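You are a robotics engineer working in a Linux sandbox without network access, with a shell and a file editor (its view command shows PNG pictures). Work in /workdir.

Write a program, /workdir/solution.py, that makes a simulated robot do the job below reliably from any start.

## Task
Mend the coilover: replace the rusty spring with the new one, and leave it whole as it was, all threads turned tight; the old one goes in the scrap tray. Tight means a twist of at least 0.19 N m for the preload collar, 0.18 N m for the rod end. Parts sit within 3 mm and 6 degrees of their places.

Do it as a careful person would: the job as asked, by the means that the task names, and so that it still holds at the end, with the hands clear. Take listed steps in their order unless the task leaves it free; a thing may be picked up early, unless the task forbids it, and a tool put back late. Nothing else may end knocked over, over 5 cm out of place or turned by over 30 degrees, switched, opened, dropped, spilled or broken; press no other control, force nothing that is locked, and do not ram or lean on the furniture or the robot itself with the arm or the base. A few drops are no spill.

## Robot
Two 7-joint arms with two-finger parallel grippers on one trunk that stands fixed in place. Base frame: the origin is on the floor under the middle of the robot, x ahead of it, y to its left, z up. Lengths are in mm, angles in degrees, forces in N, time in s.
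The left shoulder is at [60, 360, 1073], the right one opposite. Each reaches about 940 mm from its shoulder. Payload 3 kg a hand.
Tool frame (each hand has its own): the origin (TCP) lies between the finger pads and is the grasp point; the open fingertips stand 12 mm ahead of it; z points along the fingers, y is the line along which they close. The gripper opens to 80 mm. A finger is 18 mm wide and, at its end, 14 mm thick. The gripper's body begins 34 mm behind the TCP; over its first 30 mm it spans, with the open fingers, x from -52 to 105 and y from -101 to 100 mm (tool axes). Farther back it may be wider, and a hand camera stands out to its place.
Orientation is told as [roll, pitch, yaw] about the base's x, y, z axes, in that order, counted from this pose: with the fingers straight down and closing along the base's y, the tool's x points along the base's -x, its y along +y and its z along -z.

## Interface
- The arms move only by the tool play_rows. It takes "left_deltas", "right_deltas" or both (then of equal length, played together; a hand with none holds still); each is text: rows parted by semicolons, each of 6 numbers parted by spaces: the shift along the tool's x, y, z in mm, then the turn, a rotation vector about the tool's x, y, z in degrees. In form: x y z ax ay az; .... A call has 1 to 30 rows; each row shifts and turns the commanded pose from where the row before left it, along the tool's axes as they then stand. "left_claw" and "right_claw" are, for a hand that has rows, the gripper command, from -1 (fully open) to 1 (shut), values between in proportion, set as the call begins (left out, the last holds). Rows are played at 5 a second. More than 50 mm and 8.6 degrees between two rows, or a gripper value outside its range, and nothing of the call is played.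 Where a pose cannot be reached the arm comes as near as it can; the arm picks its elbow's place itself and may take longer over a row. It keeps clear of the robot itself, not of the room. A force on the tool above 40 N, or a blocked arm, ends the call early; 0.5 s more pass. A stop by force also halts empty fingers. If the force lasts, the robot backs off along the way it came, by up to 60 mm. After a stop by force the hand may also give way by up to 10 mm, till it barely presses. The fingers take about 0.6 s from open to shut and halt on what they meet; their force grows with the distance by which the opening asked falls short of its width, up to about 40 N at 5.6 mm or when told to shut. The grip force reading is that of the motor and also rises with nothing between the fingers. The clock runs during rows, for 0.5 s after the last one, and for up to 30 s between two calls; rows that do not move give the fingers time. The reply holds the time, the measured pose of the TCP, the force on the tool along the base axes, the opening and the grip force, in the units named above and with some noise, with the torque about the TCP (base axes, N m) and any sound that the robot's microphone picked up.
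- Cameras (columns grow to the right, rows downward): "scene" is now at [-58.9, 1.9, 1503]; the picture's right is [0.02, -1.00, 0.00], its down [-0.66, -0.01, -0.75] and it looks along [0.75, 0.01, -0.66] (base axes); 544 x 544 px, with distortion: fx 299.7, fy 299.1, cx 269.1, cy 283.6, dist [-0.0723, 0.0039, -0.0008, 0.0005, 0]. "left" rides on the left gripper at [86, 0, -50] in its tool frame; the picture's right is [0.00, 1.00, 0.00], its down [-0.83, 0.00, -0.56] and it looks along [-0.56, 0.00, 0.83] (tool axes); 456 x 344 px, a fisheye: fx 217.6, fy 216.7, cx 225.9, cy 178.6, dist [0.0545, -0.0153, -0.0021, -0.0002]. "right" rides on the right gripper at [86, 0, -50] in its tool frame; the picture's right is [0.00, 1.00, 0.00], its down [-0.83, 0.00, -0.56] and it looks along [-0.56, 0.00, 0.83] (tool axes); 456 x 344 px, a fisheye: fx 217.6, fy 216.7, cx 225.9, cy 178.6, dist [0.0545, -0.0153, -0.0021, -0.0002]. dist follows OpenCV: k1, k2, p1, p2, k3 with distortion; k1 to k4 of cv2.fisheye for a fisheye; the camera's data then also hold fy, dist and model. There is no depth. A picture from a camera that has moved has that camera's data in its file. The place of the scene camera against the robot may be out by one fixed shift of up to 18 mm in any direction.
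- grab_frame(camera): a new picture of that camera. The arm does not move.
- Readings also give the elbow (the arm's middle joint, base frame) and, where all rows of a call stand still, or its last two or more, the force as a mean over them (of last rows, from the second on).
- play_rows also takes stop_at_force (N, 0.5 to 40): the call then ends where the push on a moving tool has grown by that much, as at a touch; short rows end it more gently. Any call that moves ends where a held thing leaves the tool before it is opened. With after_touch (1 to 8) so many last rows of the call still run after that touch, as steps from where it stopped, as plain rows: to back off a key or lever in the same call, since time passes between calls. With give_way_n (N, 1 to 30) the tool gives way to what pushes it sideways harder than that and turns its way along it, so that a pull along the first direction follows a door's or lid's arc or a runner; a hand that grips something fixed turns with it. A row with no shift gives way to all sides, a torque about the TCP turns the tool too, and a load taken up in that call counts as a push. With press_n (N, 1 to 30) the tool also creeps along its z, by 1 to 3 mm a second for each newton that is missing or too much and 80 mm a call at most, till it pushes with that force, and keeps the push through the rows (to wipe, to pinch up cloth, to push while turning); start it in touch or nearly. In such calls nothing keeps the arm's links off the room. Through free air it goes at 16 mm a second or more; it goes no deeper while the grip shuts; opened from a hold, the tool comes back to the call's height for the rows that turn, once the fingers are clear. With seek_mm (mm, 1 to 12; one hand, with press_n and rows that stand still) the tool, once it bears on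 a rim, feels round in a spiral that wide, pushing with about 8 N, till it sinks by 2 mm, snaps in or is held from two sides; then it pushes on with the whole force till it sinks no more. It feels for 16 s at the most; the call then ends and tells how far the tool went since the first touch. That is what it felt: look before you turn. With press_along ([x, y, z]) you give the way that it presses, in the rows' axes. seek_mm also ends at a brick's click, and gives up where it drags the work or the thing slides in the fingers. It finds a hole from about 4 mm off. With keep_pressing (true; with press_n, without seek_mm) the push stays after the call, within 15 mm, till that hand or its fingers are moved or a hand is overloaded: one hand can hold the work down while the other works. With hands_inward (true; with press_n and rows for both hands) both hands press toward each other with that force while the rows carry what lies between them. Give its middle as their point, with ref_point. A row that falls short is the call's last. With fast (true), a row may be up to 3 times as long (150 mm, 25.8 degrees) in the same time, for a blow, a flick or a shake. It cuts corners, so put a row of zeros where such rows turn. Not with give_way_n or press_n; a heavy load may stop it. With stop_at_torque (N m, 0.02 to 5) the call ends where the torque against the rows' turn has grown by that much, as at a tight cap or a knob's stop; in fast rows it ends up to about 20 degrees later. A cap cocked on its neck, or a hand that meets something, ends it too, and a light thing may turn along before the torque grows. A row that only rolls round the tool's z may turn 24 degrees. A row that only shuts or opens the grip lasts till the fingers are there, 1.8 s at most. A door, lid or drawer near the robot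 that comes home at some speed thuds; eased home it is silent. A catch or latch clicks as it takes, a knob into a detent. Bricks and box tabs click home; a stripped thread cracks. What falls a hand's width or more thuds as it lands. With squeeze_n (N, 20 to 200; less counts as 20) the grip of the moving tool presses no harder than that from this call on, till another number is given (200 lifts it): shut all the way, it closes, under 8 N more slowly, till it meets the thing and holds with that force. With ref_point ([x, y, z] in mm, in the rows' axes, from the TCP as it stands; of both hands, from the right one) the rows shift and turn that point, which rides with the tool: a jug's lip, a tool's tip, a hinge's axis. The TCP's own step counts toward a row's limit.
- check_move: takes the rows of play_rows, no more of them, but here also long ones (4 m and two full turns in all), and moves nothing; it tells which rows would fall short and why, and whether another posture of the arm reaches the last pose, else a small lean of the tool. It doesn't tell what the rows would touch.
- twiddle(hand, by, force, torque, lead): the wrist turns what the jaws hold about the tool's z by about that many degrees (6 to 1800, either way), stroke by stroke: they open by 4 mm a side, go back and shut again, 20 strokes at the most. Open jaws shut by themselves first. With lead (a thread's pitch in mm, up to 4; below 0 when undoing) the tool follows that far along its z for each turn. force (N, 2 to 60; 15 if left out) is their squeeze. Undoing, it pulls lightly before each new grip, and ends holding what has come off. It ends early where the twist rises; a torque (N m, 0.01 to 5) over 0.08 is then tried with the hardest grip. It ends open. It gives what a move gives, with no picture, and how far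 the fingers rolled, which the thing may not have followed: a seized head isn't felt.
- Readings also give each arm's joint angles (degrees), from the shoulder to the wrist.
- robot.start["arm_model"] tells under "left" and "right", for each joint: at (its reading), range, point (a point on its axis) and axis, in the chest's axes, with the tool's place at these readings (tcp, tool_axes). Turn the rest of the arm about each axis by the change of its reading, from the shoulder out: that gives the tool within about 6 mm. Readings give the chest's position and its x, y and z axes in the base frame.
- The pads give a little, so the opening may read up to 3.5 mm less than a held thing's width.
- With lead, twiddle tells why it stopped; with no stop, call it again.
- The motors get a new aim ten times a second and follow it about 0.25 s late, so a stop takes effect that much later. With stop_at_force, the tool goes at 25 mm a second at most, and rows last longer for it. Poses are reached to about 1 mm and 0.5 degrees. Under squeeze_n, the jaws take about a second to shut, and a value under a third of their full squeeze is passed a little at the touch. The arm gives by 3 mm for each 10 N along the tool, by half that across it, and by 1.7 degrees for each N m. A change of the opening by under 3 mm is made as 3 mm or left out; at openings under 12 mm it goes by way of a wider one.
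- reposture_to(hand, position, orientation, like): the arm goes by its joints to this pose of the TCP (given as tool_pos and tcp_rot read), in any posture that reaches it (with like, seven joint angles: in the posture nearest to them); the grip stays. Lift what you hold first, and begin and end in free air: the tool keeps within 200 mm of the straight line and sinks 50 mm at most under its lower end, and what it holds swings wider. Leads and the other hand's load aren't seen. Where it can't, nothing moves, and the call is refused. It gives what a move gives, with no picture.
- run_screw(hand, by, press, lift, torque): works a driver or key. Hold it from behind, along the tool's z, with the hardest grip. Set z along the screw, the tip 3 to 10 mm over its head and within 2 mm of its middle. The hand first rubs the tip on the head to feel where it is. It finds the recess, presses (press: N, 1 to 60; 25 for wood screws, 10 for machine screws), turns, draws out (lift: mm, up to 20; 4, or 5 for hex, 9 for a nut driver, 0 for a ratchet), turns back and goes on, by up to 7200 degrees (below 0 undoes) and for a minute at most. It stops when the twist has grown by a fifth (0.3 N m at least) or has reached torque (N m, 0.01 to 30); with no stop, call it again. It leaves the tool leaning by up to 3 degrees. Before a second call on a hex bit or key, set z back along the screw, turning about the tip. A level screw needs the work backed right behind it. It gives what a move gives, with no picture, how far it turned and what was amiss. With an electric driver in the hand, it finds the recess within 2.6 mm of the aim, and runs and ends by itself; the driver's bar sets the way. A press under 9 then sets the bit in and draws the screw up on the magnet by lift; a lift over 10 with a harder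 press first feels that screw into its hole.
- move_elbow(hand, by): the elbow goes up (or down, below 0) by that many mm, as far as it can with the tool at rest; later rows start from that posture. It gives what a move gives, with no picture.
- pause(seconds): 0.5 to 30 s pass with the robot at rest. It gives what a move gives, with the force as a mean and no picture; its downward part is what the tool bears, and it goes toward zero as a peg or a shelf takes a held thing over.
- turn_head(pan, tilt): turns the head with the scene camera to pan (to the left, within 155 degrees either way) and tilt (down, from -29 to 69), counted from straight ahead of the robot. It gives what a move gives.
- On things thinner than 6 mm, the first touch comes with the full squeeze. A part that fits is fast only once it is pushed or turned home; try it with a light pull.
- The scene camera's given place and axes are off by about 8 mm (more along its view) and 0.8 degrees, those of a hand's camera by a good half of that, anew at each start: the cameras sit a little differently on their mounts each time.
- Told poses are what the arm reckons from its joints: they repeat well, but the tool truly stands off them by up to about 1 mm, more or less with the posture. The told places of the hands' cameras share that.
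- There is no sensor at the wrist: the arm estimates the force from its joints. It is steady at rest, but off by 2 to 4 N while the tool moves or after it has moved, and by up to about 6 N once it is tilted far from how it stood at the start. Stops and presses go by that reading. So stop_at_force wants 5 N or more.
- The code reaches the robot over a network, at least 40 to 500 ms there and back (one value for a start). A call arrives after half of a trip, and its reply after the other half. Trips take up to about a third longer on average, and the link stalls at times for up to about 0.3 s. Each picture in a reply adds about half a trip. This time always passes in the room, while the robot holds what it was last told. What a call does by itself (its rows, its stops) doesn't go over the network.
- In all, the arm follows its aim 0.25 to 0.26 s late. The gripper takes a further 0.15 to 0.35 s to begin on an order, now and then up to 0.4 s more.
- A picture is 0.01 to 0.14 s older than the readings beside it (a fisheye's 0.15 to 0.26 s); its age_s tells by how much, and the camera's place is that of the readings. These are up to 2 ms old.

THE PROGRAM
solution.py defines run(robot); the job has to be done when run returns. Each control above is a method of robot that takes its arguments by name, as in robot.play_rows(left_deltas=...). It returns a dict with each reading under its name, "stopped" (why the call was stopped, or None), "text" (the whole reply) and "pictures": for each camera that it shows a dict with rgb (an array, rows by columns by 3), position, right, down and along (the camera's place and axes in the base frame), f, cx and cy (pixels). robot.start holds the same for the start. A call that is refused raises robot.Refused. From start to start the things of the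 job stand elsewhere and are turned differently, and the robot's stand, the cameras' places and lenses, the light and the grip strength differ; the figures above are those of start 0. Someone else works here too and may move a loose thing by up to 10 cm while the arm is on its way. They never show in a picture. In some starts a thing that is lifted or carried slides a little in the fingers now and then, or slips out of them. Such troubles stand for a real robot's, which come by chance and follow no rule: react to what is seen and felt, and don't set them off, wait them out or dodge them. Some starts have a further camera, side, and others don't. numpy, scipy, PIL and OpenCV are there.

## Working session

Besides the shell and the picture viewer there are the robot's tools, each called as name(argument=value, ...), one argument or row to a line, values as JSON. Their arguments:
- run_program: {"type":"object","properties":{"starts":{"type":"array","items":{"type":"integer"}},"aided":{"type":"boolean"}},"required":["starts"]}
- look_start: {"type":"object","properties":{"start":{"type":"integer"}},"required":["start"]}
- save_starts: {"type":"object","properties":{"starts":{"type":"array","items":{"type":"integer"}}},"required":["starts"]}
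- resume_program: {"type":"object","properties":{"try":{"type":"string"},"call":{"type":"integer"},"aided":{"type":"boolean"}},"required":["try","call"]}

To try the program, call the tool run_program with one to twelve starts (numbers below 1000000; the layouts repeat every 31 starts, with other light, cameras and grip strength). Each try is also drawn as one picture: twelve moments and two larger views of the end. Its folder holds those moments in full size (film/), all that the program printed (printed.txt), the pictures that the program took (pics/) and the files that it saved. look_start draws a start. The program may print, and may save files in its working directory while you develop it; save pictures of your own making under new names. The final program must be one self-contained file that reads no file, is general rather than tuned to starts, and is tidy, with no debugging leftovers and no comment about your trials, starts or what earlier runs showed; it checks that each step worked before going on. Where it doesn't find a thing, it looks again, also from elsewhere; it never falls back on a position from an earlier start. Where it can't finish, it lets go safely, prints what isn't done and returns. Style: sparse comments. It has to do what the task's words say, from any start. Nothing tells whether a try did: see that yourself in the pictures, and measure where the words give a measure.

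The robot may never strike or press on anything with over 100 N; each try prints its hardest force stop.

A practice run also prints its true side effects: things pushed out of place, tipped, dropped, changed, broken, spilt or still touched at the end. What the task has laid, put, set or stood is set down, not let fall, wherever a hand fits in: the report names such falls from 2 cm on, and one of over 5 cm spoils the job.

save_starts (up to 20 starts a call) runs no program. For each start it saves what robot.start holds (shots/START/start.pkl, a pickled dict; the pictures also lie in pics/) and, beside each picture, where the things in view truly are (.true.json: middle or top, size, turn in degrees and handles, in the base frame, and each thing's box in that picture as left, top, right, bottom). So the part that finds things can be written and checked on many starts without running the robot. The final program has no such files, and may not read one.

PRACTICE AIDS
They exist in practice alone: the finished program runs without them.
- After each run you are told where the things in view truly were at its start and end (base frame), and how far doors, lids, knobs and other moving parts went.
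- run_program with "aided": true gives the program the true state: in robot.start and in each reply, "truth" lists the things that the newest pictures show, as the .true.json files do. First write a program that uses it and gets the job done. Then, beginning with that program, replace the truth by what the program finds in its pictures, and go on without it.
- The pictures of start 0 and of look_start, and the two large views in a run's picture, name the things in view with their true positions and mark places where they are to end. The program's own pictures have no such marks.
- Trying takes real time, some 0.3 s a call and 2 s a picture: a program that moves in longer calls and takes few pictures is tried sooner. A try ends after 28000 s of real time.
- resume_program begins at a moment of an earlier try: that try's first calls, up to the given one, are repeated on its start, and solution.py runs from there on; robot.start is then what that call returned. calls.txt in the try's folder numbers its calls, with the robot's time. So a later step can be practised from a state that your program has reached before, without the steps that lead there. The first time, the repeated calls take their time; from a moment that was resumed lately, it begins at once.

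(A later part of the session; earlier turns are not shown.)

run_program(
  starts=[1,2,4,6,10,11,13],
  aided=true,
)

```text
start 1: the program ran to its end; ended at 370 s after 178 calls; force stops 0; side effects: none; picture: runs/009_start1/film.png
truly, at the start (base frame, mm): damper middle [808.0, -130.0, 850.0], turned -90.0 degrees; spring guide middle [808.0, -130.0, 822.0], turned -89.0 degrees; bump stop middle [808.0, -130.0, 893.0], turned -90.0 degrees; spring middle [676.0, -203.0, 793.0], turned -172.0 degrees; top spring seat middle [808.0, -130.0, 929.0], turned -90.0 degrees; preload collar middle [808.0, -130.0, 810.0], turned -90.0 degrees; rod end middle [808.0, -130.0, 960.0], turned -90.0 degrees; rusty spring middle [808.0, -130.0, 872.0], turned -90.0 degrees; scrap top [822.0, 85.0, 744.0], turned -90.0 degrees
truly, at the end (base frame, mm): damper middle [808.0, -130.0, 850.0], turned -93.0 degrees; spring guide middle [740.0, -16.0, 746.0], turned 161.0 degrees; bump stop middle [808.0, -130.0, 894.0], turned -93.0 degrees; spring middle [809.0, -131.0, 869.0], turned -175.0 degrees; top spring seat middle [592.0, -451.0, 749.0], turned -95.0 degrees; preload collar middle [808.0, -130.0, 810.0], turned -93.0 degrees; rod end middle [808.0, -130.0, 960.0], turned 84.0 degrees; rusty spring middle [818.0, 61.0, 797.0], turned -75.0 degrees; scrap top [822.0, 85.0, 744.0], turned -90.0 degrees; scrap tray middle [822.0, 85.0, 760.0], turned -90.0 degrees; peg board middle [793.0, -421.0, 749.0], turned -90.0 degrees
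,  -0.3, -12.2]))
    TRUE held_end damper ([808.0, -130.0, 850.0], -87.0, 0, [752.0, 948.0], 'rel', array([ 1.000e-01,  7.000e-01, -1.352e+02]))
end on t 267.8 p [ 807.9 -129.9  979.8] rpy [-0.1, 0.0, 90.0] F [-0.6  0.4  0.3] T [-0.04 -0.07 -0.01] gap 11.2 38.2 stop stopped in row 8 (right hand): the force on the tool changed by as much as was asked; the commanded pose now lies on the row's line, as far along as the tool got
     ["stopped in row 8 (right hand): the force on the tool changed by as much as was asked; the commanded pose now lies on the row's line, as far along as the tool got"]
    TRUE held_end rod end ([808.0, -131.0, 968.0], 90.0, 0, [946.0, 989.0], 'rel', array([  0.1,  -1.1, -11.8]))
    TRUE held_end damper ([808.0, -130.0, 850.0], -88.0, 0, [752.0, 948.0], 'rel', array([ 1.000e-01, -1.000e-01, -1.298e+02]))
pressed t 269.7 p [ 807.8 -129.8  979.8] rpy [-0.1, 0.0, 90.0] F [-0.84, 0.43, 2.08] T [-0.03 -0.1  -0.01] gap 11.2 38.0 stop None
tight0 t 353.0 p [ 808.  -130.1  970.3] rpy [-0.1, 0.3, -89.6] F [-0.1  1.7  0.2] T [ 0.08 -0.01  0.07] gap 11.2 38.1 stop None
    TRUE held_end rod end ([808.0, -131.0, 960.0], 90.0, 0, [939.0, 982.0], 'rel', array([  0. ,  -0.9, -10.3]))
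    TRUE held_end damper ([808.0, -131.0, 850.0], -93.0, 0, [752.0, 948.0], 'rel', array([   0. ,   -0.9, -120.3]))
tight1 t 360.9 p [ 808.3 -130.4  970.9] rpy [-0.2, -0.1, 82.9] F [-0.9  0.6  0.4] T [ 0.   -0.16  0.28] gap 11.2 38.4 stop stopped in row 3 (right hand): the torque grew by the amount asked; the commanded pose is now the measured one
     ['stopped in row 3 (right hand): the torque grew by the amount asked; the commanded pose is now the measured one']
    TRUE held_end rod end ([808.0, -130.0, 960.0], 83.0, 0, [939.0, 982.0], 'rel', array([ -0.3,   0.4, -10.9]))
    TRUE held_end damper ([808.0, -130.0, 850.0], -93.0, 0, [752.0, 948.0], 'rel', array([  -0.3,    0.4, -120.9]))
released t 362.9 p [ 808.2 -130.5  970.8] rpy [-0.1, 0.0, 82.4] F [-0.68, -0.05, 0.32] T [-0.03 -0.08 -0.13] gap 40.0 0.0 stop None
    TRUE done rod end ([808.0, -130.0, 960.0], 84.0, 0, [939.0, 982.0], 'rel', array([  0.5,  -0.2, -45.2]))
    TRUE done damper ([808.0, -130.0, 850.0], -93.0, 0, [752.0, 948.0], 'rel', array([   0.5,   -0.2, -155.2]))
    TRUE done top spring seat ([592.0, -451.0, 749.0], -95.0, 0, [740.0, 759.0], 'rel', array([-215.5, -321.2, -256.2]))
    TRUE done spring ([809.0, -131.0, 869.0], -175.0, 0, [815.0, 924.0], 'rel', array([   1.5,   -1.2, -136.2]))

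start 2: the program ran to its end; ended at 337 s after 178 calls; force stops 0; side effects: none; picture: runs/009_start2/film.png
truly, at the start (base frame, mm): damper middle [808.0, -130.0, 850.0], turned -90.0 degrees; spring guide middle [808.0, -130.0, 822.0], turned -89.0 degrees; bump stop middle [808.0, -130.0, 893.0], turned -90.0 degrees; spring middle [652.0, -166.0, 793.0], turned -59.0 degrees; top spring seat middle [808.0, -130.0, 929.0], turned -90.0 degrees; preload collar middle [808.0, -130.0, 810.0], turned -90.0 degrees; rod end middle [808.0, -130.0, 960.0], turned -90.0 degrees; rusty spring middle [808.0, -130.0, 872.0], turned -90.0 degrees; scrap top [822.0, 85.0, 744.0], turned -90.0 degrees
truly, at the end (base frame, mm): damper middle [808.0, -131.0, 850.0], turned -92.0 degrees; spring guide middle [808.0, -130.0, 822.0], turned -90.0 degrees; bump stop middle [808.0, -131.0, 893.0], turned -94.0 degrees; spring middle [808.0, -130.0, 872.0], turned -65.0 degrees; top spring seat middle [808.0, -130.0, 929.0], turned -92.0 degrees; preload collar middle [808.0, -131.0, 810.0], turned -92.0 degrees; rod end middle [808.0, -131.0, 960.0], turned 19.0 degrees; rusty spring middle [818.0, 60.0, 797.0], turned -75.0 degrees; scrap top [822.0, 85.0, 744.0], turned -90.0 degrees; scrap tray middle [822.0, 85.0, 760.0], turned -90.0 degrees; peg board middle [793.0, -419.0, 749.0], turned -90.0 degrees
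, 'rel', array([ -0.3,   1. , -12. ]))
    TRUE held_end damper ([808.0, -130.0, 850.0], -88.0, 0, [752.0, 948.0], 'rel', array([  -0.3,    0. , -135. ]))
end on t 243.6 p [ 808.3 -130.3  979.5] rpy [-0.2, 0.0, 89.9] F [-0.1  0.8  0.1] T [ 0.1   0.   -0.08] gap 11.1 32.8 stop stopped in row 7 (right hand): the force on the tool changed by as much as was asked; the commanded pose now lies on the row's line, as far along as the tool got
     ["stopped in row 7 (right hand): the force on the tool changed by as much as was asked; the commanded pose now lies on the row's line, as far along as the tool got"]
    TRUE held_end rod end ([808.0, -129.0, 968.0], 90.0, 0, [946.0, 989.0], 'rel', array([ -0.3,   1.3, -11.5]))
    TRUE held_end damper ([808.0, -130.0, 850.0], -88.0, 0, [752.0, 948.0], 'rel', array([  -0.3,    0.3, -129.5]))
pressed t 245.1 p [ 808.2 -130.3  979.5] rpy [-0.2, 0.0, 89.9] F [0.05, 0.69, 2.31] T [ 0.1  -0.01 -0.07] gap 11.1 32.9 stop None
tight0 t 322.2 p [ 808.3 -129.8  970.2] rpy [-0.2, -0.1, -89.9] F [ 0.   0.5 -0.5] T [ 0.15  0.04 -0.22] gap 11.1 33.0 stop None
    TRUE held_end rod end ([808.0, -130.0, 960.0], 90.0, 0, [939.0, 982.0], 'rel', array([ -0.3,  -0.2, -10.2]))
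    TRUE held_end damper ([808.0, -130.0, 850.0], -93.0, 0, [752.0, 948.0], 'rel', array([  -0.3,   -0.2, -120.2]))
tight1 t 331.0 p [ 808.3 -130.5  970.3] rpy [-0.1, 0.2, 19.3] F [-0.4  0.   0.4] T [ 0.04 -0.05 -0.11] gap 11.1 32.8 stop stopped in row 10 (right hand): the torque grew by the amount asked; the commanded pose is now the measured one
     ['stopped in row 10 (right hand): the torque grew by the amount asked; the commanded pose is now the measured one']
    TRUE held_end rod end ([808.0, -131.0, 960.0], 19.0, 0, [939.0, 981.0], 'rel', array([ -0.3,  -0.5, -10.3]))
    TRUE held_end damper ([808.0, -131.0, 850.0], -92.0, 0, [752.0, 948.0], 'rel', array([  -0.3,   -0.5, -120.3]))
released t 332.9 p [ 808.3 -130.4  970.3] rpy [-0.1, 0.2, 19.3] F [0.0, 0.21, 0.36] T [ 0.05 -0.06 -0.12] gap 40.0 0.0 stop None
    TRUE done rod end ([808.0, -131.0, 960.0], 19.0, 0, [939.0, 981.0], 'rel', array([  0.6,  -1.1, -45. ]))
    TRUE done damper ([808.0, -131.0, 850.0], -92.0, 0, [752.0, 948.0], 'rel', array([   0.6,   -1.1, -155. ]))
    TRUE done top spring seat ([808.0, -130.0, 929.0], -92.0, 0, [920.0, 939.0], 'rel', array([  0.6,  -0.1, -76. ]))
    TRUE done spring ([808.0, -130.0, 872.0], -65.0, 0, [818.0, 927.0], 'rel', array([ 6.00e-01, -1.00e-01, -1.33e+02]))

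start 4: the program ran to its end; ended at 337 s after 190 calls; force stops 2, the hardest at 50 N; side effects: none; picture: runs/009_start4/film.png
truly, at the start (base frame, mm): damper middle [808.0, -130.0, 850.0], turned -90.0 degrees; spring guide middle [808.0, -130.0, 822.0], turned -89.0 degrees; bump stop middle [808.0, -130.0, 893.0], turned -90.0 degrees; spring middle [703.0, -33.0, 793.0], turned -5.0 degrees; top spring seat middle [808.0, -130.0, 929.0], turned -90.0 degrees; preload collar middle [808.0, -130.0, 810.0], turned -90.0 degrees; rod end middle [808.0, -130.0, 960.0], turned -90.0 degrees; rusty spring middle [808.0, -130.0, 872.0], turned -90.0 degrees; scrap top [822.0, 85.0, 744.0], turned -90.0 degrees
truly, at the end (base frame, mm): damper middle [808.0, -130.0, 850.0], turned -90.0 degrees; spring guide middle [807.0, -130.0, 822.0], turned -84.0 degrees; bump stop middle [808.0, -129.0, 894.0], turned -90.0 degrees; spring middle [888.0, -138.0, 772.0], turned 95.0 degrees; top spring seat middle [649.0, -546.0, 749.0], turned 111.0 degrees; preload collar middle [808.0, -130.0, 810.0], turned -90.0 degrees; rod end middle [797.0, 0.0, 747.0], turned -34.0 degrees; rusty spring middle [808.0, -130.0, 872.0], turned -68.0 degrees; scrap top [819.0, 120.0, 744.0], turned -107.0 degrees; peg board middle [795.0, -419.0, 749.0], turned -90.0 degrees; scrap tray middle [819.0, 120.0, 760.0], turned -107.0 degrees; leaflet middle [1064.0, -47.0, 873.0], turned -90.0 degrees
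 -90.0, 1, [752.0, 949.0], 'rel', array([-1.000e-01,  8.000e-01, -1.348e+02]))
pressed t 220.6 p [ 809.1 -131.8  984.8] rpy [-0.2, -0.2, 90.0] F [-0.82, 0.65, 2.76] T [0.   0.02 0.2 ] gap 11.1 41.2 stop None
     ['stops so far: 2, the hardest at 50 N']
tight0 t 297.0 p [ 809.7 -131.8  975.4] rpy [0.1, 0.0, -90.4] F [-1.6 -0.3  0.7] T [ 0.01 -0.19  0.11] gap 0.0 31.3 stop None
     ['stops so far: 2, the hardest at 50 N']
    TRUE held_end rod end ([797.0, 0.0, 747.0], -34.0, 96, [737.0, 758.0], 'rel', array([ -12.7,  131.8, -228.4]))
    TRUE held_end damper ([808.0, -130.0, 850.0], -90.0, 0, [752.0, 948.0], 'rel', array([  -1.7,    1.8, -125.4]))
tight1 t 306.8 p [ 809.  -131.8  975.8] rpy [0.0, 0.0, -90.4] F [-1.  -0.5 -0.4] T [ 0.12 -0.09  0.16] gap 0.0 31.7 stop None
     ['stops so far: 2, the hardest at 50 N']
    TRUE held_end rod end ([797.0, 0.0, 747.0], -34.0, 96, [737.0, 758.0], 'rel', array([ -12. ,  131.8, -228.8]))
    TRUE held_end damper ([808.0, -130.0, 850.0], -90.0, 0, [752.0, 948.0], 'rel', array([  -1. ,    1.8, -125.8]))
tight2 t 317.0 p [ 809.1 -132.   975. ] rpy [-0.2, 0.3, -90.6] F [ 0.6  0.4 -0.2] T [-0.06  0.22  0.18] gap 0.0 32.0 stop None
     ['stops so far: 2, the hardest at 50 N']
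    TRUE held_end rod end ([797.0, 0.0, 747.0], -34.0, 96, [737.0, 758.0], 'rel', array([ -12.1,  132. , -228. ]))
    TRUE held_end damper ([808.0, -130.0, 850.0], -90.0, 0, [752.0, 948.0], 'rel', array([  -1.1,    2. , -125. ]))
tight3 t 326.9 p [ 809.1 -131.   974.9] rpy [-0.1, 0.1, -90.6] F [ 0.3 -0.5 -0.7] T [-0.01  0.07  0.07] gap 0.0 31.8 stop None
     ['stops so far: 2, the hardest at 50 N']
    TRUE held_end rod end ([797.0, 0.0, 747.0], -34.0, 96, [737.0, 758.0], 'rel', array([ -12.1,  131. , -227.9]))
    TRUE held_end damper ([808.0, -130.0, 850.0], -90.0, 0, [752.0, 948.0], 'rel', array([  -1.1,    1. , -124.9]))
released t 331.4 p [ 809.3 -131.4  975.6] rpy [0.1, -0.1, 89.5] F [0.33, -0.58, 0.79] T [0.06 0.06 0.13] gap 39.9 0.0 stop None
     ['stops so far: 2, the hardest at 50 N']
    TRUE done rod end ([797.0, 0.0, 747.0], -34.0, 96, [737.0, 758.0], 'rel', array([ -11.2,  130.7, -259.8]))
    TRUE done damper ([808.0, -130.0, 850.0], -90.0, 0, [752.0, 948.0], 'rel', array([  -0.2,    0.7, -156.8]))
    TRUE done top spring seat ([649.0, -546.0, 749.0], 111.0, 180, [740.0, 759.0], 'rel', array([-159.2, -415.3, -257.8]))
    TRUE done spring ([888.0, -138.0, 772.0], 95.0, 96, [732.0, 812.0], 'rel', array([  79.8,   -7.3, -234.8]))

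start 6: the program ran to its end; ended at 373 s after 178 calls; force stops 0; side effects: none; picture: runs/009_start6/film.png
truly, at the start (base frame, mm): damper middle [808.0, -180.0, 850.0], turned -90.0 degrees; bump stop middle [808.0, -180.0, 893.0], turned -90.0 degrees; spring middle [922.0, -318.0, 793.0], turned 36.0 degrees; top spring seat middle [808.0, -180.0, 929.0], turned -90.0 degrees; preload collar middle [808.0, -180.0, 810.0], turned -90.0 degrees; rod end middle [808.0, -180.0, 960.0], turned -90.0 degrees; rusty spring middle [808.0, -180.0, 872.0], turned -90.0 degrees; scrap top [822.0, 35.0, 744.0], turned -90.0 degrees
truly, at the end (base frame, mm): damper middle [808.0, -180.0, 850.0], turned -93.0 degrees; spring guide middle [807.0, -180.0, 822.0], turned -92.0 degrees; bump stop middle [808.0, -180.0, 894.0], turned -91.0 degrees; spring middle [984.0, -393.0, 793.0], turned 50.0 degrees; top spring seat middle [614.0, -429.0, 749.0], turned -83.0 degrees; preload collar middle [808.0, -180.0, 810.0], turned -93.0 degrees; rod end middle [808.0, -180.0, 960.0], turned 85.0 degrees; rusty spring middle [819.0, 11.0, 797.0], turned -75.0 degrees; scrap top [822.0, 35.0, 744.0], turned -90.0 degrees; scrap tray middle [822.0, 35.0, 760.0], turned -90.0 degrees; peg board middle [792.0, -469.0, 749.0], turned -90.0 degrees
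.0, 995.0], 'rel', array([ -0.2,   2. , -11.7]))
    TRUE held_end damper ([808.0, -180.0, 850.0], -90.0, 0, [752.0, 948.0], 'rel', array([   0.8,    0. , -134.7]))
end on t 271.9 p [ 807.8 -180.3  979.9] rpy [0.3, 0.1, 90.1] F [ 0.3 -1.1  0.1] T [ 0.13  0.04 -0.02] gap 11.0 41.3 stop stopped in row 8 (right hand): the force on the tool changed by as much as was asked; the commanded pose now lies on the row's line, as far along as the tool got
     ["stopped in row 8 (right hand): the force on the tool changed by as much as was asked; the commanded pose now lies on the row's line, as far along as the tool got"]
    TRUE held_end rod end ([808.0, -179.0, 968.0], 90.0, 0, [946.0, 989.0], 'rel', array([  0.2,   1.3, -11.9]))
    TRUE held_end damper ([808.0, -179.0, 850.0], -90.0, 0, [752.0, 948.0], 'rel', array([   0.2,    1.3, -129.9]))
pressed t 273.9 p [ 807.9 -180.4  979.9] rpy [0.3, 0.1, 90.0] F [0.03, -1.17, 2.29] T [ 0.11  0.07 -0.03] gap 11.0 40.7 stop None
tight0 t 356.0 p [ 807.6 -180.4  970.5] rpy [0.1, 0.0, -90.1] F [2.9 0.1 1.2] T [0.07 0.26 0.16] gap 11.0 40.4 stop None
    TRUE held_end rod end ([808.0, -180.0, 960.0], 90.0, 0, [939.0, 982.0], 'rel', array([  0.4,   0.4, -10.5]))
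    TRUE held_end damper ([808.0, -180.0, 850.0], -93.0, 0, [752.0, 948.0], 'rel', array([   0.4,    0.4, -120.5]))
tight1 t 363.5 p [ 807.4 -180.7  970.8] rpy [0.0, -0.3, 84.3] F [3.1 0.5 1.1] T [-0.01  0.44  0.37] gap 11.3 41.3 stop stopped in row 3 (right hand): the torque grew by the amount asked; the commanded pose is now the measured one
     ['stopped in row 3 (right hand): the torque grew by the amount asked; the commanded pose is now the measured one']
    TRUE held_end rod end ([808.0, -180.0, 960.0], 85.0, 0, [939.0, 982.0], 'rel', array([  0.6,   0.7, -10.8]))
    TRUE held_end damper ([808.0, -180.0, 850.0], -93.0, 0, [752.0, 948.0], 'rel', array([   0.6,    0.7, -120.8]))
released t 365.5 p [ 807.4 -180.6  970.8] rpy [0.0, -0.3, 83.9] F [2.26, -0.38, 0.28] T [ 0.11  0.34 -0.02] gap 40.0 0.1 stop None
    TRUE done rod end ([808.0, -180.0, 960.0], 85.0, 0, [939.0, 982.0], 'rel', array([  0.3,  -0.1, -45. ]))
    TRUE done damper ([808.0, -180.0, 850.0], -93.0, 0, [752.0, 948.0], 'rel', array([ 3.00e-01, -1.00e-01, -1.55e+02]))
    TRUE done top spring seat ([614.0, -429.0, 749.0], -83.0, 0, [740.0, 759.0], 'rel', array([-193.7, -249.1, -256. ]))
    TRUE done spring ([984.0, -393.0, 793.0], 50.0, 0, [739.0, 848.0], 'rel', array([ 176.3, -213.1, -212. ]))

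start 10: the program ran to its end; ended at 318 s after 178 calls; force stops 0; side effects: none; picture: runs/009_start10/film.png
truly, at the start (base frame, mm): damper middle [808.0, -130.0, 850.0], turned -90.0 degrees; spring guide middle [808.0, -130.0, 822.0], turned -89.0 degrees; bump stop middle [808.0, -130.0, 893.0], turned -90.0 degrees; spring middle [827.0, -311.0, 793.0], turned -68.0 degrees; top spring seat middle [808.0, -130.0, 929.0], turned -90.0 degrees; preload collar middle [808.0, -130.0, 810.0], turned -90.0 degrees; rod end middle [808.0, -130.0, 960.0], turned -90.0 degrees; rusty spring middle [808.0, -130.0, 872.0], turned -90.0 degrees; scrap top [822.0, 85.0, 744.0], turned -90.0 degrees
truly, at the end (base frame, mm): damper middle [808.0, -131.0, 850.0], turned -93.0 degrees; spring guide middle [808.0, -131.0, 823.0], turned -73.0 degrees; bump stop middle [808.0, -131.0, 893.0], turned -94.0 degrees; spring middle [862.0, -396.0, 767.0], turned -141.0 degrees; top spring seat middle [808.0, -130.0, 908.0], turned -92.0 degrees; preload collar middle [808.0, -131.0, 810.0], turned -93.0 degrees; rod end middle [808.0, -131.0, 960.0], turned 83.0 degrees; rusty spring middle [817.0, 62.0, 797.0], turned -75.0 degrees; scrap top [822.0, 85.0, 744.0], turned -90.0 degrees; scrap tray middle [822.0, 85.0, 760.0], turned -90.0 degrees; peg board middle [792.0, -419.0, 749.0], turned -90.0 degrees
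.0], 'rel', array([  0. ,   1.9, -12.2]))
    TRUE held_end damper ([808.0, -130.0, 850.0], -88.0, 0, [752.0, 948.0], 'rel', array([   0. ,    0.9, -135.2]))
end on t 227.5 p [ 807.7 -130.7  980.9] rpy [0.1, 0.3, 89.7] F [-1.   0.  -0.3] T [ 0.01 -0.04  0.09] gap 11.0 36.1 stop stopped in row 7 (right hand): the force on the tool changed by as much as was asked; the commanded pose now lies on the row's line, as far along as the tool got
     ["stopped in row 7 (right hand): the force on the tool changed by as much as was asked; the commanded pose now lies on the row's line, as far along as the tool got"]
    TRUE held_end rod end ([808.0, -130.0, 968.0], 90.0, 0, [946.0, 989.0], 'rel', array([  0.3,   0.7, -12.9]))
    TRUE held_end damper ([808.0, -130.0, 850.0], -90.0, 0, [752.0, 948.0], 'rel', array([   0.3,    0.7, -130.9]))
pressed t 228.8 p [ 807.6 -131.   980.9] rpy [0.0, 0.1, 90.2] F [-1.04, -0.55, 1.9] T [-0.16 -0.11  0.01] gap 11.0 35.4 stop None
tight0 t 304.7 p [ 808.  -131.   971.1] rpy [-0.2, 0.5, -89.4] F [-0.2  1.4 -0.7] T [0.34 0.04 0.2 ] gap 11.0 36.2 stop None
    TRUE held_end rod end ([808.0, -132.0, 960.0], 91.0, 0, [939.0, 982.0], 'rel', array([  0. ,  -1. , -11.1]))
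    TRUE held_end damper ([808.0, -131.0, 850.0], -93.0, 1, [752.0, 948.0], 'rel', array([   0. ,    0. , -121.1]))
tight1 t 311.1 p [ 807.9 -130.8  972. ] rpy [-0.2, 0.0, 82.3] F [-0.7  1.5  0.4] T [-0.12  0.01  0.46] gap 11.2 35.9 stop stopped in row 3 (right hand): the torque grew by the amount asked; the commanded pose is now the measured one
     ['stopped in row 3 (right hand): the torque grew by the amount asked; the commanded pose is now the measured one']
    TRUE held_end rod end ([808.0, -131.0, 960.0], 83.0, 0, [939.0, 982.0], 'rel', array([  0.1,  -0.2, -12. ]))
    TRUE held_end damper ([808.0, -131.0, 850.0], -93.0, 0, [752.0, 948.0], 'rel', array([ 1.00e-01, -2.00e-01, -1.22e+02]))
released t 312.6 p [ 807.9 -130.8  971.9] rpy [-0.1, 0.0, 81.8] F [-0.64, 1.35, 0.35] T [-0.13  0.07  0.04] gap 40.3 0.0 stop None
    TRUE done rod end ([808.0, -131.0, 960.0], 83.0, 0, [939.0, 982.0], 'rel', array([  0. ,  -0.6, -44.7]))
    TRUE done damper ([808.0, -131.0, 850.0], -93.0, 0, [752.0, 948.0], 'rel', array([   0. ,   -0.6, -154.7]))
    TRUE done top spring seat ([808.0, -130.0, 908.0], -92.0, 0, [899.0, 918.0], 'rel', array([  0. ,   0.4, -96.7]))
    TRUE done spring ([862.0, -396.0, 767.0], -141.0, 90, [737.0, 797.0], 'rel', array([  54. , -265.6, -237.7]))

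start 11: the program ran to its end; ended at 348 s after 190 calls; force stops 0; side effects: none; picture: runs/009_start11/film.png
truly, at the start (base frame, mm): damper middle [808.0, -130.0, 850.0], turned -90.0 degrees; spring guide middle [808.0, -130.0, 822.0], turned -89.0 degrees; bump stop middle [808.0, -130.0, 893.0], turned -90.0 degrees; spring middle [840.0, -296.0, 793.0], turned 46.0 degrees; top spring seat middle [808.0, -130.0, 929.0], turned -90.0 degrees; preload collar middle [808.0, -130.0, 810.0], turned -90.0 degrees; rod end middle [808.0, -130.0, 960.0], turned -90.0 degrees; rusty spring middle [808.0, -130.0, 872.0], turned -90.0 degrees; scrap top [822.0, 85.0, 744.0], turned -90.0 degrees
truly, at the end (base frame, mm): damper middle [808.0, -130.0, 850.0], turned -90.0 degrees; spring guide middle [850.0, 76.0, 750.0], turned -54.0 degrees; bump stop middle [808.0, -130.0, 894.0], turned -89.0 degrees; spring middle [808.0, -129.0, 869.0], turned 58.0 degrees; top spring seat middle [808.0, -130.0, 926.0], turned -82.0 degrees; preload collar middle [808.0, -130.0, 810.0], turned -90.0 degrees; rod end middle [842.0, -393.0, 747.0], turned -148.0 degrees; rusty spring middle [790.0, 34.0, 790.0], turned -65.0 degrees; scrap top [820.0, 83.0, 744.0], turned -91.0 degrees; scrap tray middle [820.0, 83.0, 760.0], turned -91.0 degrees; peg board middle [793.0, -420.0, 749.0], turned -90.0 degrees
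69.8] rpy [0.1, 0.1, 89.9] F [-0.4 -0.4  2. ] T [ 0.   -0.02  0.02] gap 0.0 27.1 stop None
    TRUE held_end rod end ([842.0, -393.0, 747.0], -148.0, 96, [737.0, 758.0], 'rel', array([  34.4, -263.8, -222.8]))
    TRUE held_end damper ([808.0, -130.0, 850.0], -90.0, 0, [752.0, 948.0], 'rel', array([   0.4,   -0.8, -119.8]))
pressed t 231.2 p [ 807.9 -129.   969. ] rpy [0.1, 0.1, 89.9] F [-0.3, -0.56, 2.2] T [ 0.03 -0.05  0.05] gap 0.0 26.5 stop None
tight0 t 306.8 p [ 808.1 -129.5  960.8] rpy [0.0, 0.0, -90.2] F [ 1.2 -1.2  1.7] T [-0.02  0.2   0.03] gap 0.0 28.9 stop None
    TRUE held_end rod end ([842.0, -393.0, 747.0], -148.0, 96, [737.0, 758.0], 'rel', array([  33.9, -263.5, -213.8]))
    TRUE held_end damper ([808.0, -130.0, 850.0], -90.0, 0, [752.0, 948.0], 'rel', array([-1.000e-01, -5.000e-01, -1.108e+02]))
tight1 t 317.4 p [ 808.1 -129.2  960.5] rpy [-0.1, 0.0, -90.3] F [ 0.7 -2.4  2.7] T [0.22 0.1  0.03] gap 0.0 29.8 stop None
    TRUE held_end rod end ([842.0, -393.0, 747.0], -148.0, 96, [737.0, 758.0], 'rel', array([  33.9, -263.8, -213.5]))
    TRUE held_end damper ([808.0, -130.0, 850.0], -90.0, 0, [752.0, 948.0], 'rel', array([-1.000e-01, -8.000e-01, -1.105e+02]))
tight2 t 327.5 p [ 808.  -129.3  960.6] rpy [0.0, 0.0, -90.4] F [ 0.1 -2.   2.9] T [0.23 0.09 0.01] gap 0.0 29.2 stop None
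    TRUE held_end rod end ([842.0, -393.0, 747.0], -148.0, 96, [737.0, 758.0], 'rel', array([  34. , -263.7, -213.6]))
    TRUE held_end damper ([808.0, -130.0, 850.0], -90.0, 0, [752.0, 948.0], 'rel', array([   0. ,   -0.7, -110.6]))
tight3 t 337.6 p [ 807.8 -129.   960.4] rpy [-0.2, -0.1, -90.5] F [-0.1 -2.   2. ] T [0.11 0.01 0.17] gap 0.0 29.6 stop None
    TRUE held_end rod end ([842.0, -393.0, 747.0], -148.0, 96, [737.0, 758.0], 'rel', array([  34.2, -264. , -213.4]))
    TRUE held_end damper ([808.0, -130.0, 850.0], -90.0, 0, [752.0, 948.0], 'rel', array([   0.2,   -1. , -110.4]))
released t 342.2 p [ 807.7 -129.5  960.9] rpy [-0.1, 0.2, 89.5] F [0.98, -1.08, 2.48] T [0.08 0.18 0.01] gap 40.0 0.0 stop None
    TRUE done rod end ([842.0, -393.0, 747.0], -148.0, 96, [737.0, 758.0], 'rel', array([  34. , -262.7, -260.1]))
    TRUE done damper ([808.0, -130.0, 850.0], -90.0, 0, [752.0, 948.0], 'rel', array([   0. ,    0.3, -157.1]))
    TRUE done top spring seat ([808.0, -130.0, 926.0], -82.0, 0, [917.0, 936.0], 'rel', array([  0. ,   0.3, -81.1]))
    TRUE done spring ([808.0, -129.0, 869.0], 58.0, 0, [815.0, 924.0], 'rel', array([   0. ,    1.3, -138.1]))

start 13: the program ran to its end; ended at 332 s after 178 calls; force stops 0; side effects: none; picture: runs/009_start13/film.png
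truly, at the start (base frame, mm): damper middle [808.0, -130.0, 850.0], turned -90.0 degrees; spring guide middle [808.0, -130.0, 822.0], turned -89.0 degrees; bump stop middle [808.0, -130.0, 893.0], turned -90.0 degrees; spring middle [717.0, -266.0, 793.0], turned -101.0 degrees; top spring seat middle [808.0, -130.0, 929.0], turned -90.0 degrees; preload collar middle [808.0, -130.0, 810.0], turned -90.0 degrees; rod end middle [808.0, -130.0, 960.0], turned -90.0 degrees; rusty spring middle [808.0, -130.0, 872.0], turned -90.0 degrees; scrap top [822.0, 85.0, 744.0], turned -90.0 degrees
truly, at the end (base frame, mm): damper middle [808.0, -131.0, 850.0], turned -90.0 degrees; spring guide middle [808.0, -130.0, 822.0], turned -89.0 degrees; bump stop middle [808.0, -131.0, 894.0], turned -85.0 degrees; spring middle [808.0, -131.0, 872.0], turned -94.0 degrees; top spring seat middle [808.0, -131.0, 929.0], turned -95.0 degrees; preload collar middle [808.0, -131.0, 810.0], turned -90.0 degrees; rod end middle [808.0, -131.0, 960.0], turned 15.0 degrees; rusty spring middle [818.0, 60.0, 797.0], turned -75.0 degrees; scrap top [822.0, 85.0, 744.0], turned -90.0 degrees; scrap tray middle [822.0, 85.0, 760.0], turned -90.0 degrees; peg board middle [793.0, -420.0, 749.0], turned -90.0 degrees
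 array([  0.7,  -0.2, -10.7]))
    TRUE held_end damper ([808.0, -130.0, 850.0], -87.0, 0, [752.0, 948.0], 'rel', array([  -0.3,    0.8, -135.7]))
end on t 238.8 p [ 808.1 -130.7  978.8] rpy [0.1, 0.1, 90.2] F [-0.5 -1.5  1.7] T [ 0.34 -0.03  0.04] gap 11.0 33.4 stop stopped in row 8 (right hand): the force on the tool changed by as much as was asked; the commanded pose now lies on the row's line, as far along as the tool got
     ["stopped in row 8 (right hand): the force on the tool changed by as much as was asked; the commanded pose now lies on the row's line, as far along as the tool got"]
    TRUE held_end rod end ([808.0, -131.0, 968.0], 90.0, 0, [946.0, 989.0], 'rel', array([ -0.1,  -0.3, -10.8]))
    TRUE held_end damper ([808.0, -130.0, 850.0], -89.0, 0, [752.0, 948.0], 'rel', array([-1.000e-01,  7.000e-01, -1.288e+02]))
pressed t 240.2 p [ 807.9 -131.   978.8] rpy [0.0, 0.0, 89.6] F [-0.37, -1.47, 3.67] T [0.19 0.07 0.07] gap 11.0 32.9 stop None
tight0 t 317.6 p [ 807.7 -131.   969.4] rpy [0.0, 0.4, -90.1] F [ 0.4  0.  -0.8] T [0.22 0.18 0.06] gap 11.0 32.8 stop None
    TRUE held_end rod end ([808.0, -132.0, 960.0], 90.0, 1, [939.0, 982.0], 'rel', array([ 0.3, -1. , -9.4]))
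    TRUE held_end damper ([808.0, -131.0, 850.0], -93.0, 1, [752.0, 948.0], 'rel', array([   0.3,    0. , -119.4]))
tight1 t 326.5 p [ 807.4 -130.5  969.7] rpy [0.0, 0.0, 15.1] F [-1.  -1.4 -0.7] T [0.4  0.24 0.06] gap 11.0 33.3 stop stopped in row 11 (right hand): the torque grew by the amount asked; the commanded pose is now the measured one
     ['stopped in row 11 (right hand): the torque grew by the amount asked; the commanded pose is now the measured one']
    TRUE held_end rod end ([808.0, -131.0, 960.0], 15.0, 0, [939.0, 982.0], 'rel', array([ 0.6, -0.5, -9.7]))
    TRUE held_end damper ([808.0, -131.0, 850.0], -90.0, 0, [752.0, 948.0], 'rel', array([   0.6,   -0.5, -119.7]))
released t 327.9 p [ 807.4 -130.5  969.8] rpy [0.0, 0.0, 15.1] F [-0.21, -1.3, -1.01] T [0.47 0.17 0.06] gap 40.1 0.1 stop None
    TRUE done rod end ([808.0, -131.0, 960.0], 15.0, 0, [939.0, 981.0], 'rel', array([  0.1,  -1. , -45.4]))
    TRUE done damper ([808.0, -131.0, 850.0], -90.0, 0, [752.0, 948.0], 'rel', array([ 1.000e-01, -1.000e+00, -1.554e+02]))
    TRUE done top spring seat ([808.0, -131.0, 929.0], -95.0, 0, [920.0, 939.0], 'rel', array([  0.1,  -1. , -76.4]))
    TRUE done spring ([808.0, -131.0, 872.0], -94.0, 0, [818.0, 927.0], 'rel', array([ 1.000e-01, -1.000e+00, -1.334e+02]))
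```

```bash
cd /workdir; cat > tmp/brief.py <<'E'
import sys,pickle,glob,os,numpy as np
from scipy.spatial.transform import Rotation as Rot
for d in sys.argv[1:]:
    print('==',d); last={}
    for f in sorted(glob.glob(d+'/*.pkl')):
        x=pickle.load(open(f,'rb')); out=[]
        for t in x['truth']:
            if 'centre' not in t or t['name'] in('leaflet','preload collar'): continue
            c=np.array(t['centre']); rel=x['R'].T@(c-x['p']); n=t['name']
            if n in last:
                c0,r0,t0=last[n]
                if (np.linalg.norm(c-c0)>2.9 and np.linalg.norm(rel-r0)>1.9) or abs(t['tilt']-t0)>1:
                    out.append('%s %s tilt %d%s'%(n,c.astype(int),t['tilt'],' rel '+str(np.round(rel).astype(int)) if np.linalg.norm(rel)<110 else ''))
            last[n]=(c,rel,t['tilt'])
        if out: print(os.path.basename(f)[:-4],'gap',x['gap'],'; '.join(out))
E
python3 tmp/brief.py runs/009_start{1,2,4,6,10,11,13}
```

```text
== runs/009_start1
09_held_end gap 11.2 rod end [ 808 -132  988] tilt 0 rel [ 1  0 12]
20_left_seat gap 50.0 top spring seat [ 619 -480  749] tilt 0 rel [ 1  0 65]
25_held_rusty gap 52.6 spring guide [740 -16 746] tilt 180
27_left_rusty gap 79.9 rusty spring [818  61 797] tilt 0 rel [54  1 78]
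39_held_seat gap 0.0 top spring seat [ 592 -451  749] tilt 0
46_held_end gap 11.2 rod end [ 808 -131  960] tilt 0 rel [-1  0 10]
== runs/009_start2
20_left_seat gap 49.8 top spring seat [ 621 -481  749] tilt 0 rel [-1  0 65]
27_left_rusty gap 79.5 rusty spring [818  60 797] tilt 0 rel [55  0 77]
== runs/009_start4
09_held_end gap 11.1 rod end [ 808 -129  988] tilt 0 rel [-1  0 11]
20_left_seat gap 50.4 top spring seat [ 619 -479  749] tilt 0 rel [ 0  1 65]
36_left_new gap 79.8 damper [ 810 -129  850] tilt 2; spring guide [ 810 -129  823] tilt 2; bump stop [ 811 -128  894] tilt 2 rel [  8   1 107]; spring [ 815 -126  980] tilt 3 rel [-5  2 22]; rusty spring [ 813 -128  873] tilt 3
37_pre_seat2 gap 49.8 damper [ 808 -137  851] tilt 5; spring guide [ 809 -134  824] tilt 5; bump stop [ 808 -141  894] tilt 5; spring [ 788 -180  969] tilt 39; rusty spring [ 810 -137  875] tilt 2
39_held_seat gap 24.9 damper [ 812 -128  851] tilt 3; spring guide [ 811 -129  823] tilt 3; bump stop [ 814 -127  894] tilt 3 rel [-6  2 84]; spring [ 862 -142  963] tilt 50 rel [-55 -11  16]; top spring seat [ 804 -130  961] tilt 21 rel [ 3  0 17]; rusty spring [ 812 -126  874] tilt 4 rel [ -3   3 104]
41_left_seat2 gap 39.9 damper [ 809 -130  850] tilt 0; spring guide [ 809 -130  822] tilt 0; bump stop [ 808 -130  894] tilt 0 rel [ 3  0 95]; spring [ 853 -146  965] tilt 47 rel [-44 -15  25]; top spring seat [ 793 -147  947] tilt 56 rel [ 17 -16  42]; rusty spring [ 807 -128  874] tilt 4
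44_held_end gap 11.1 top spring seat [ 648 -543  754] tilt 162
45_held_end gap 11.1 top spring seat [ 649 -546  749] tilt 180
46_held_end gap 0.0 spring guide [ 807 -130  822] tilt 0; spring [ 888 -138  772] tilt 96; rod end [797   0 747] tilt 96; rusty spring [ 808 -130  872] tilt 0 rel [  2  -2 103]; scrap tray [819 120 760] tilt 0
== runs/009_start6
09_held_end gap 11.0 rod end [ 808 -180  988] tilt 0 rel [ 0  0 12]
20_left_seat gap 49.7 top spring seat [ 619 -479  749] tilt 0 rel [-1 -1 66]
27_left_rusty gap 80.0 rusty spring [819  11 797] tilt 0 rel [55  1 79]
30_pre_new gap 80.0 spring [ 984 -393  794] tilt 0
35_held_new gap 0.0 bump stop [ 805 -181  894] tilt 1 rel [54  1 35]
36_left_new gap 80.0 bump stop [ 808 -180  894] tilt 0 rel [ 8 -1 95]
39_held_seat gap 0.0 top spring seat [ 614 -429  749] tilt 0
46_held_end gap 11.0 rod end [ 808 -180  960] tilt 0 rel [ 0  0 11]
== runs/009_start10
20_left_seat gap 49.8 top spring seat [ 620 -480  749] tilt 0 rel [ 0  0 66]
24_held_rusty gap 52.4 spring guide [ 807 -129  880] tilt 18
27_left_rusty gap 80.0 rusty spring [817  62 797] tilt 0 rel [53  2 78]
33_held_new gap 0.0 spring [ 862 -396  767] tilt 90
41_left_seat2 gap 39.5 top spring seat [ 808 -130  908] tilt 0 rel [ 0  1 82]
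45_held_end gap 11.0 spring guide [ 808 -130  823] tilt 0
== runs/009_start11
09_held_end gap 10.0 rod end [ 809 -130  970] tilt 0 rel [ 0  0 30]
10_peg_far gap 10.0 rod end [ 794 -416  973] tilt 11 rel [-4  1 30]
14_left_end gap 40.0 rod end [ 842 -393  747] tilt 96
20_left_seat gap 49.7 top spring seat [ 620 -480  749] tilt 0 rel [ 0  0 66]
26_held_rusty gap 52.9 spring guide [851  69 750] tilt 180
27_left_rusty gap 79.9 spring guide [850  76 750] tilt 180; rusty spring [790  34 790] tilt 65
== runs/009_start13
20_left_seat gap 50.0 top spring seat [ 620 -480  749] tilt 0 rel [ 0  0 66]
27_left_rusty gap 79.4 rusty spring [818  60 797] tilt 0 rel [54 -2 79]
46_held_end gap 11.0 rod end [ 808 -132  960] tilt 1 rel [-1  0  9]
```

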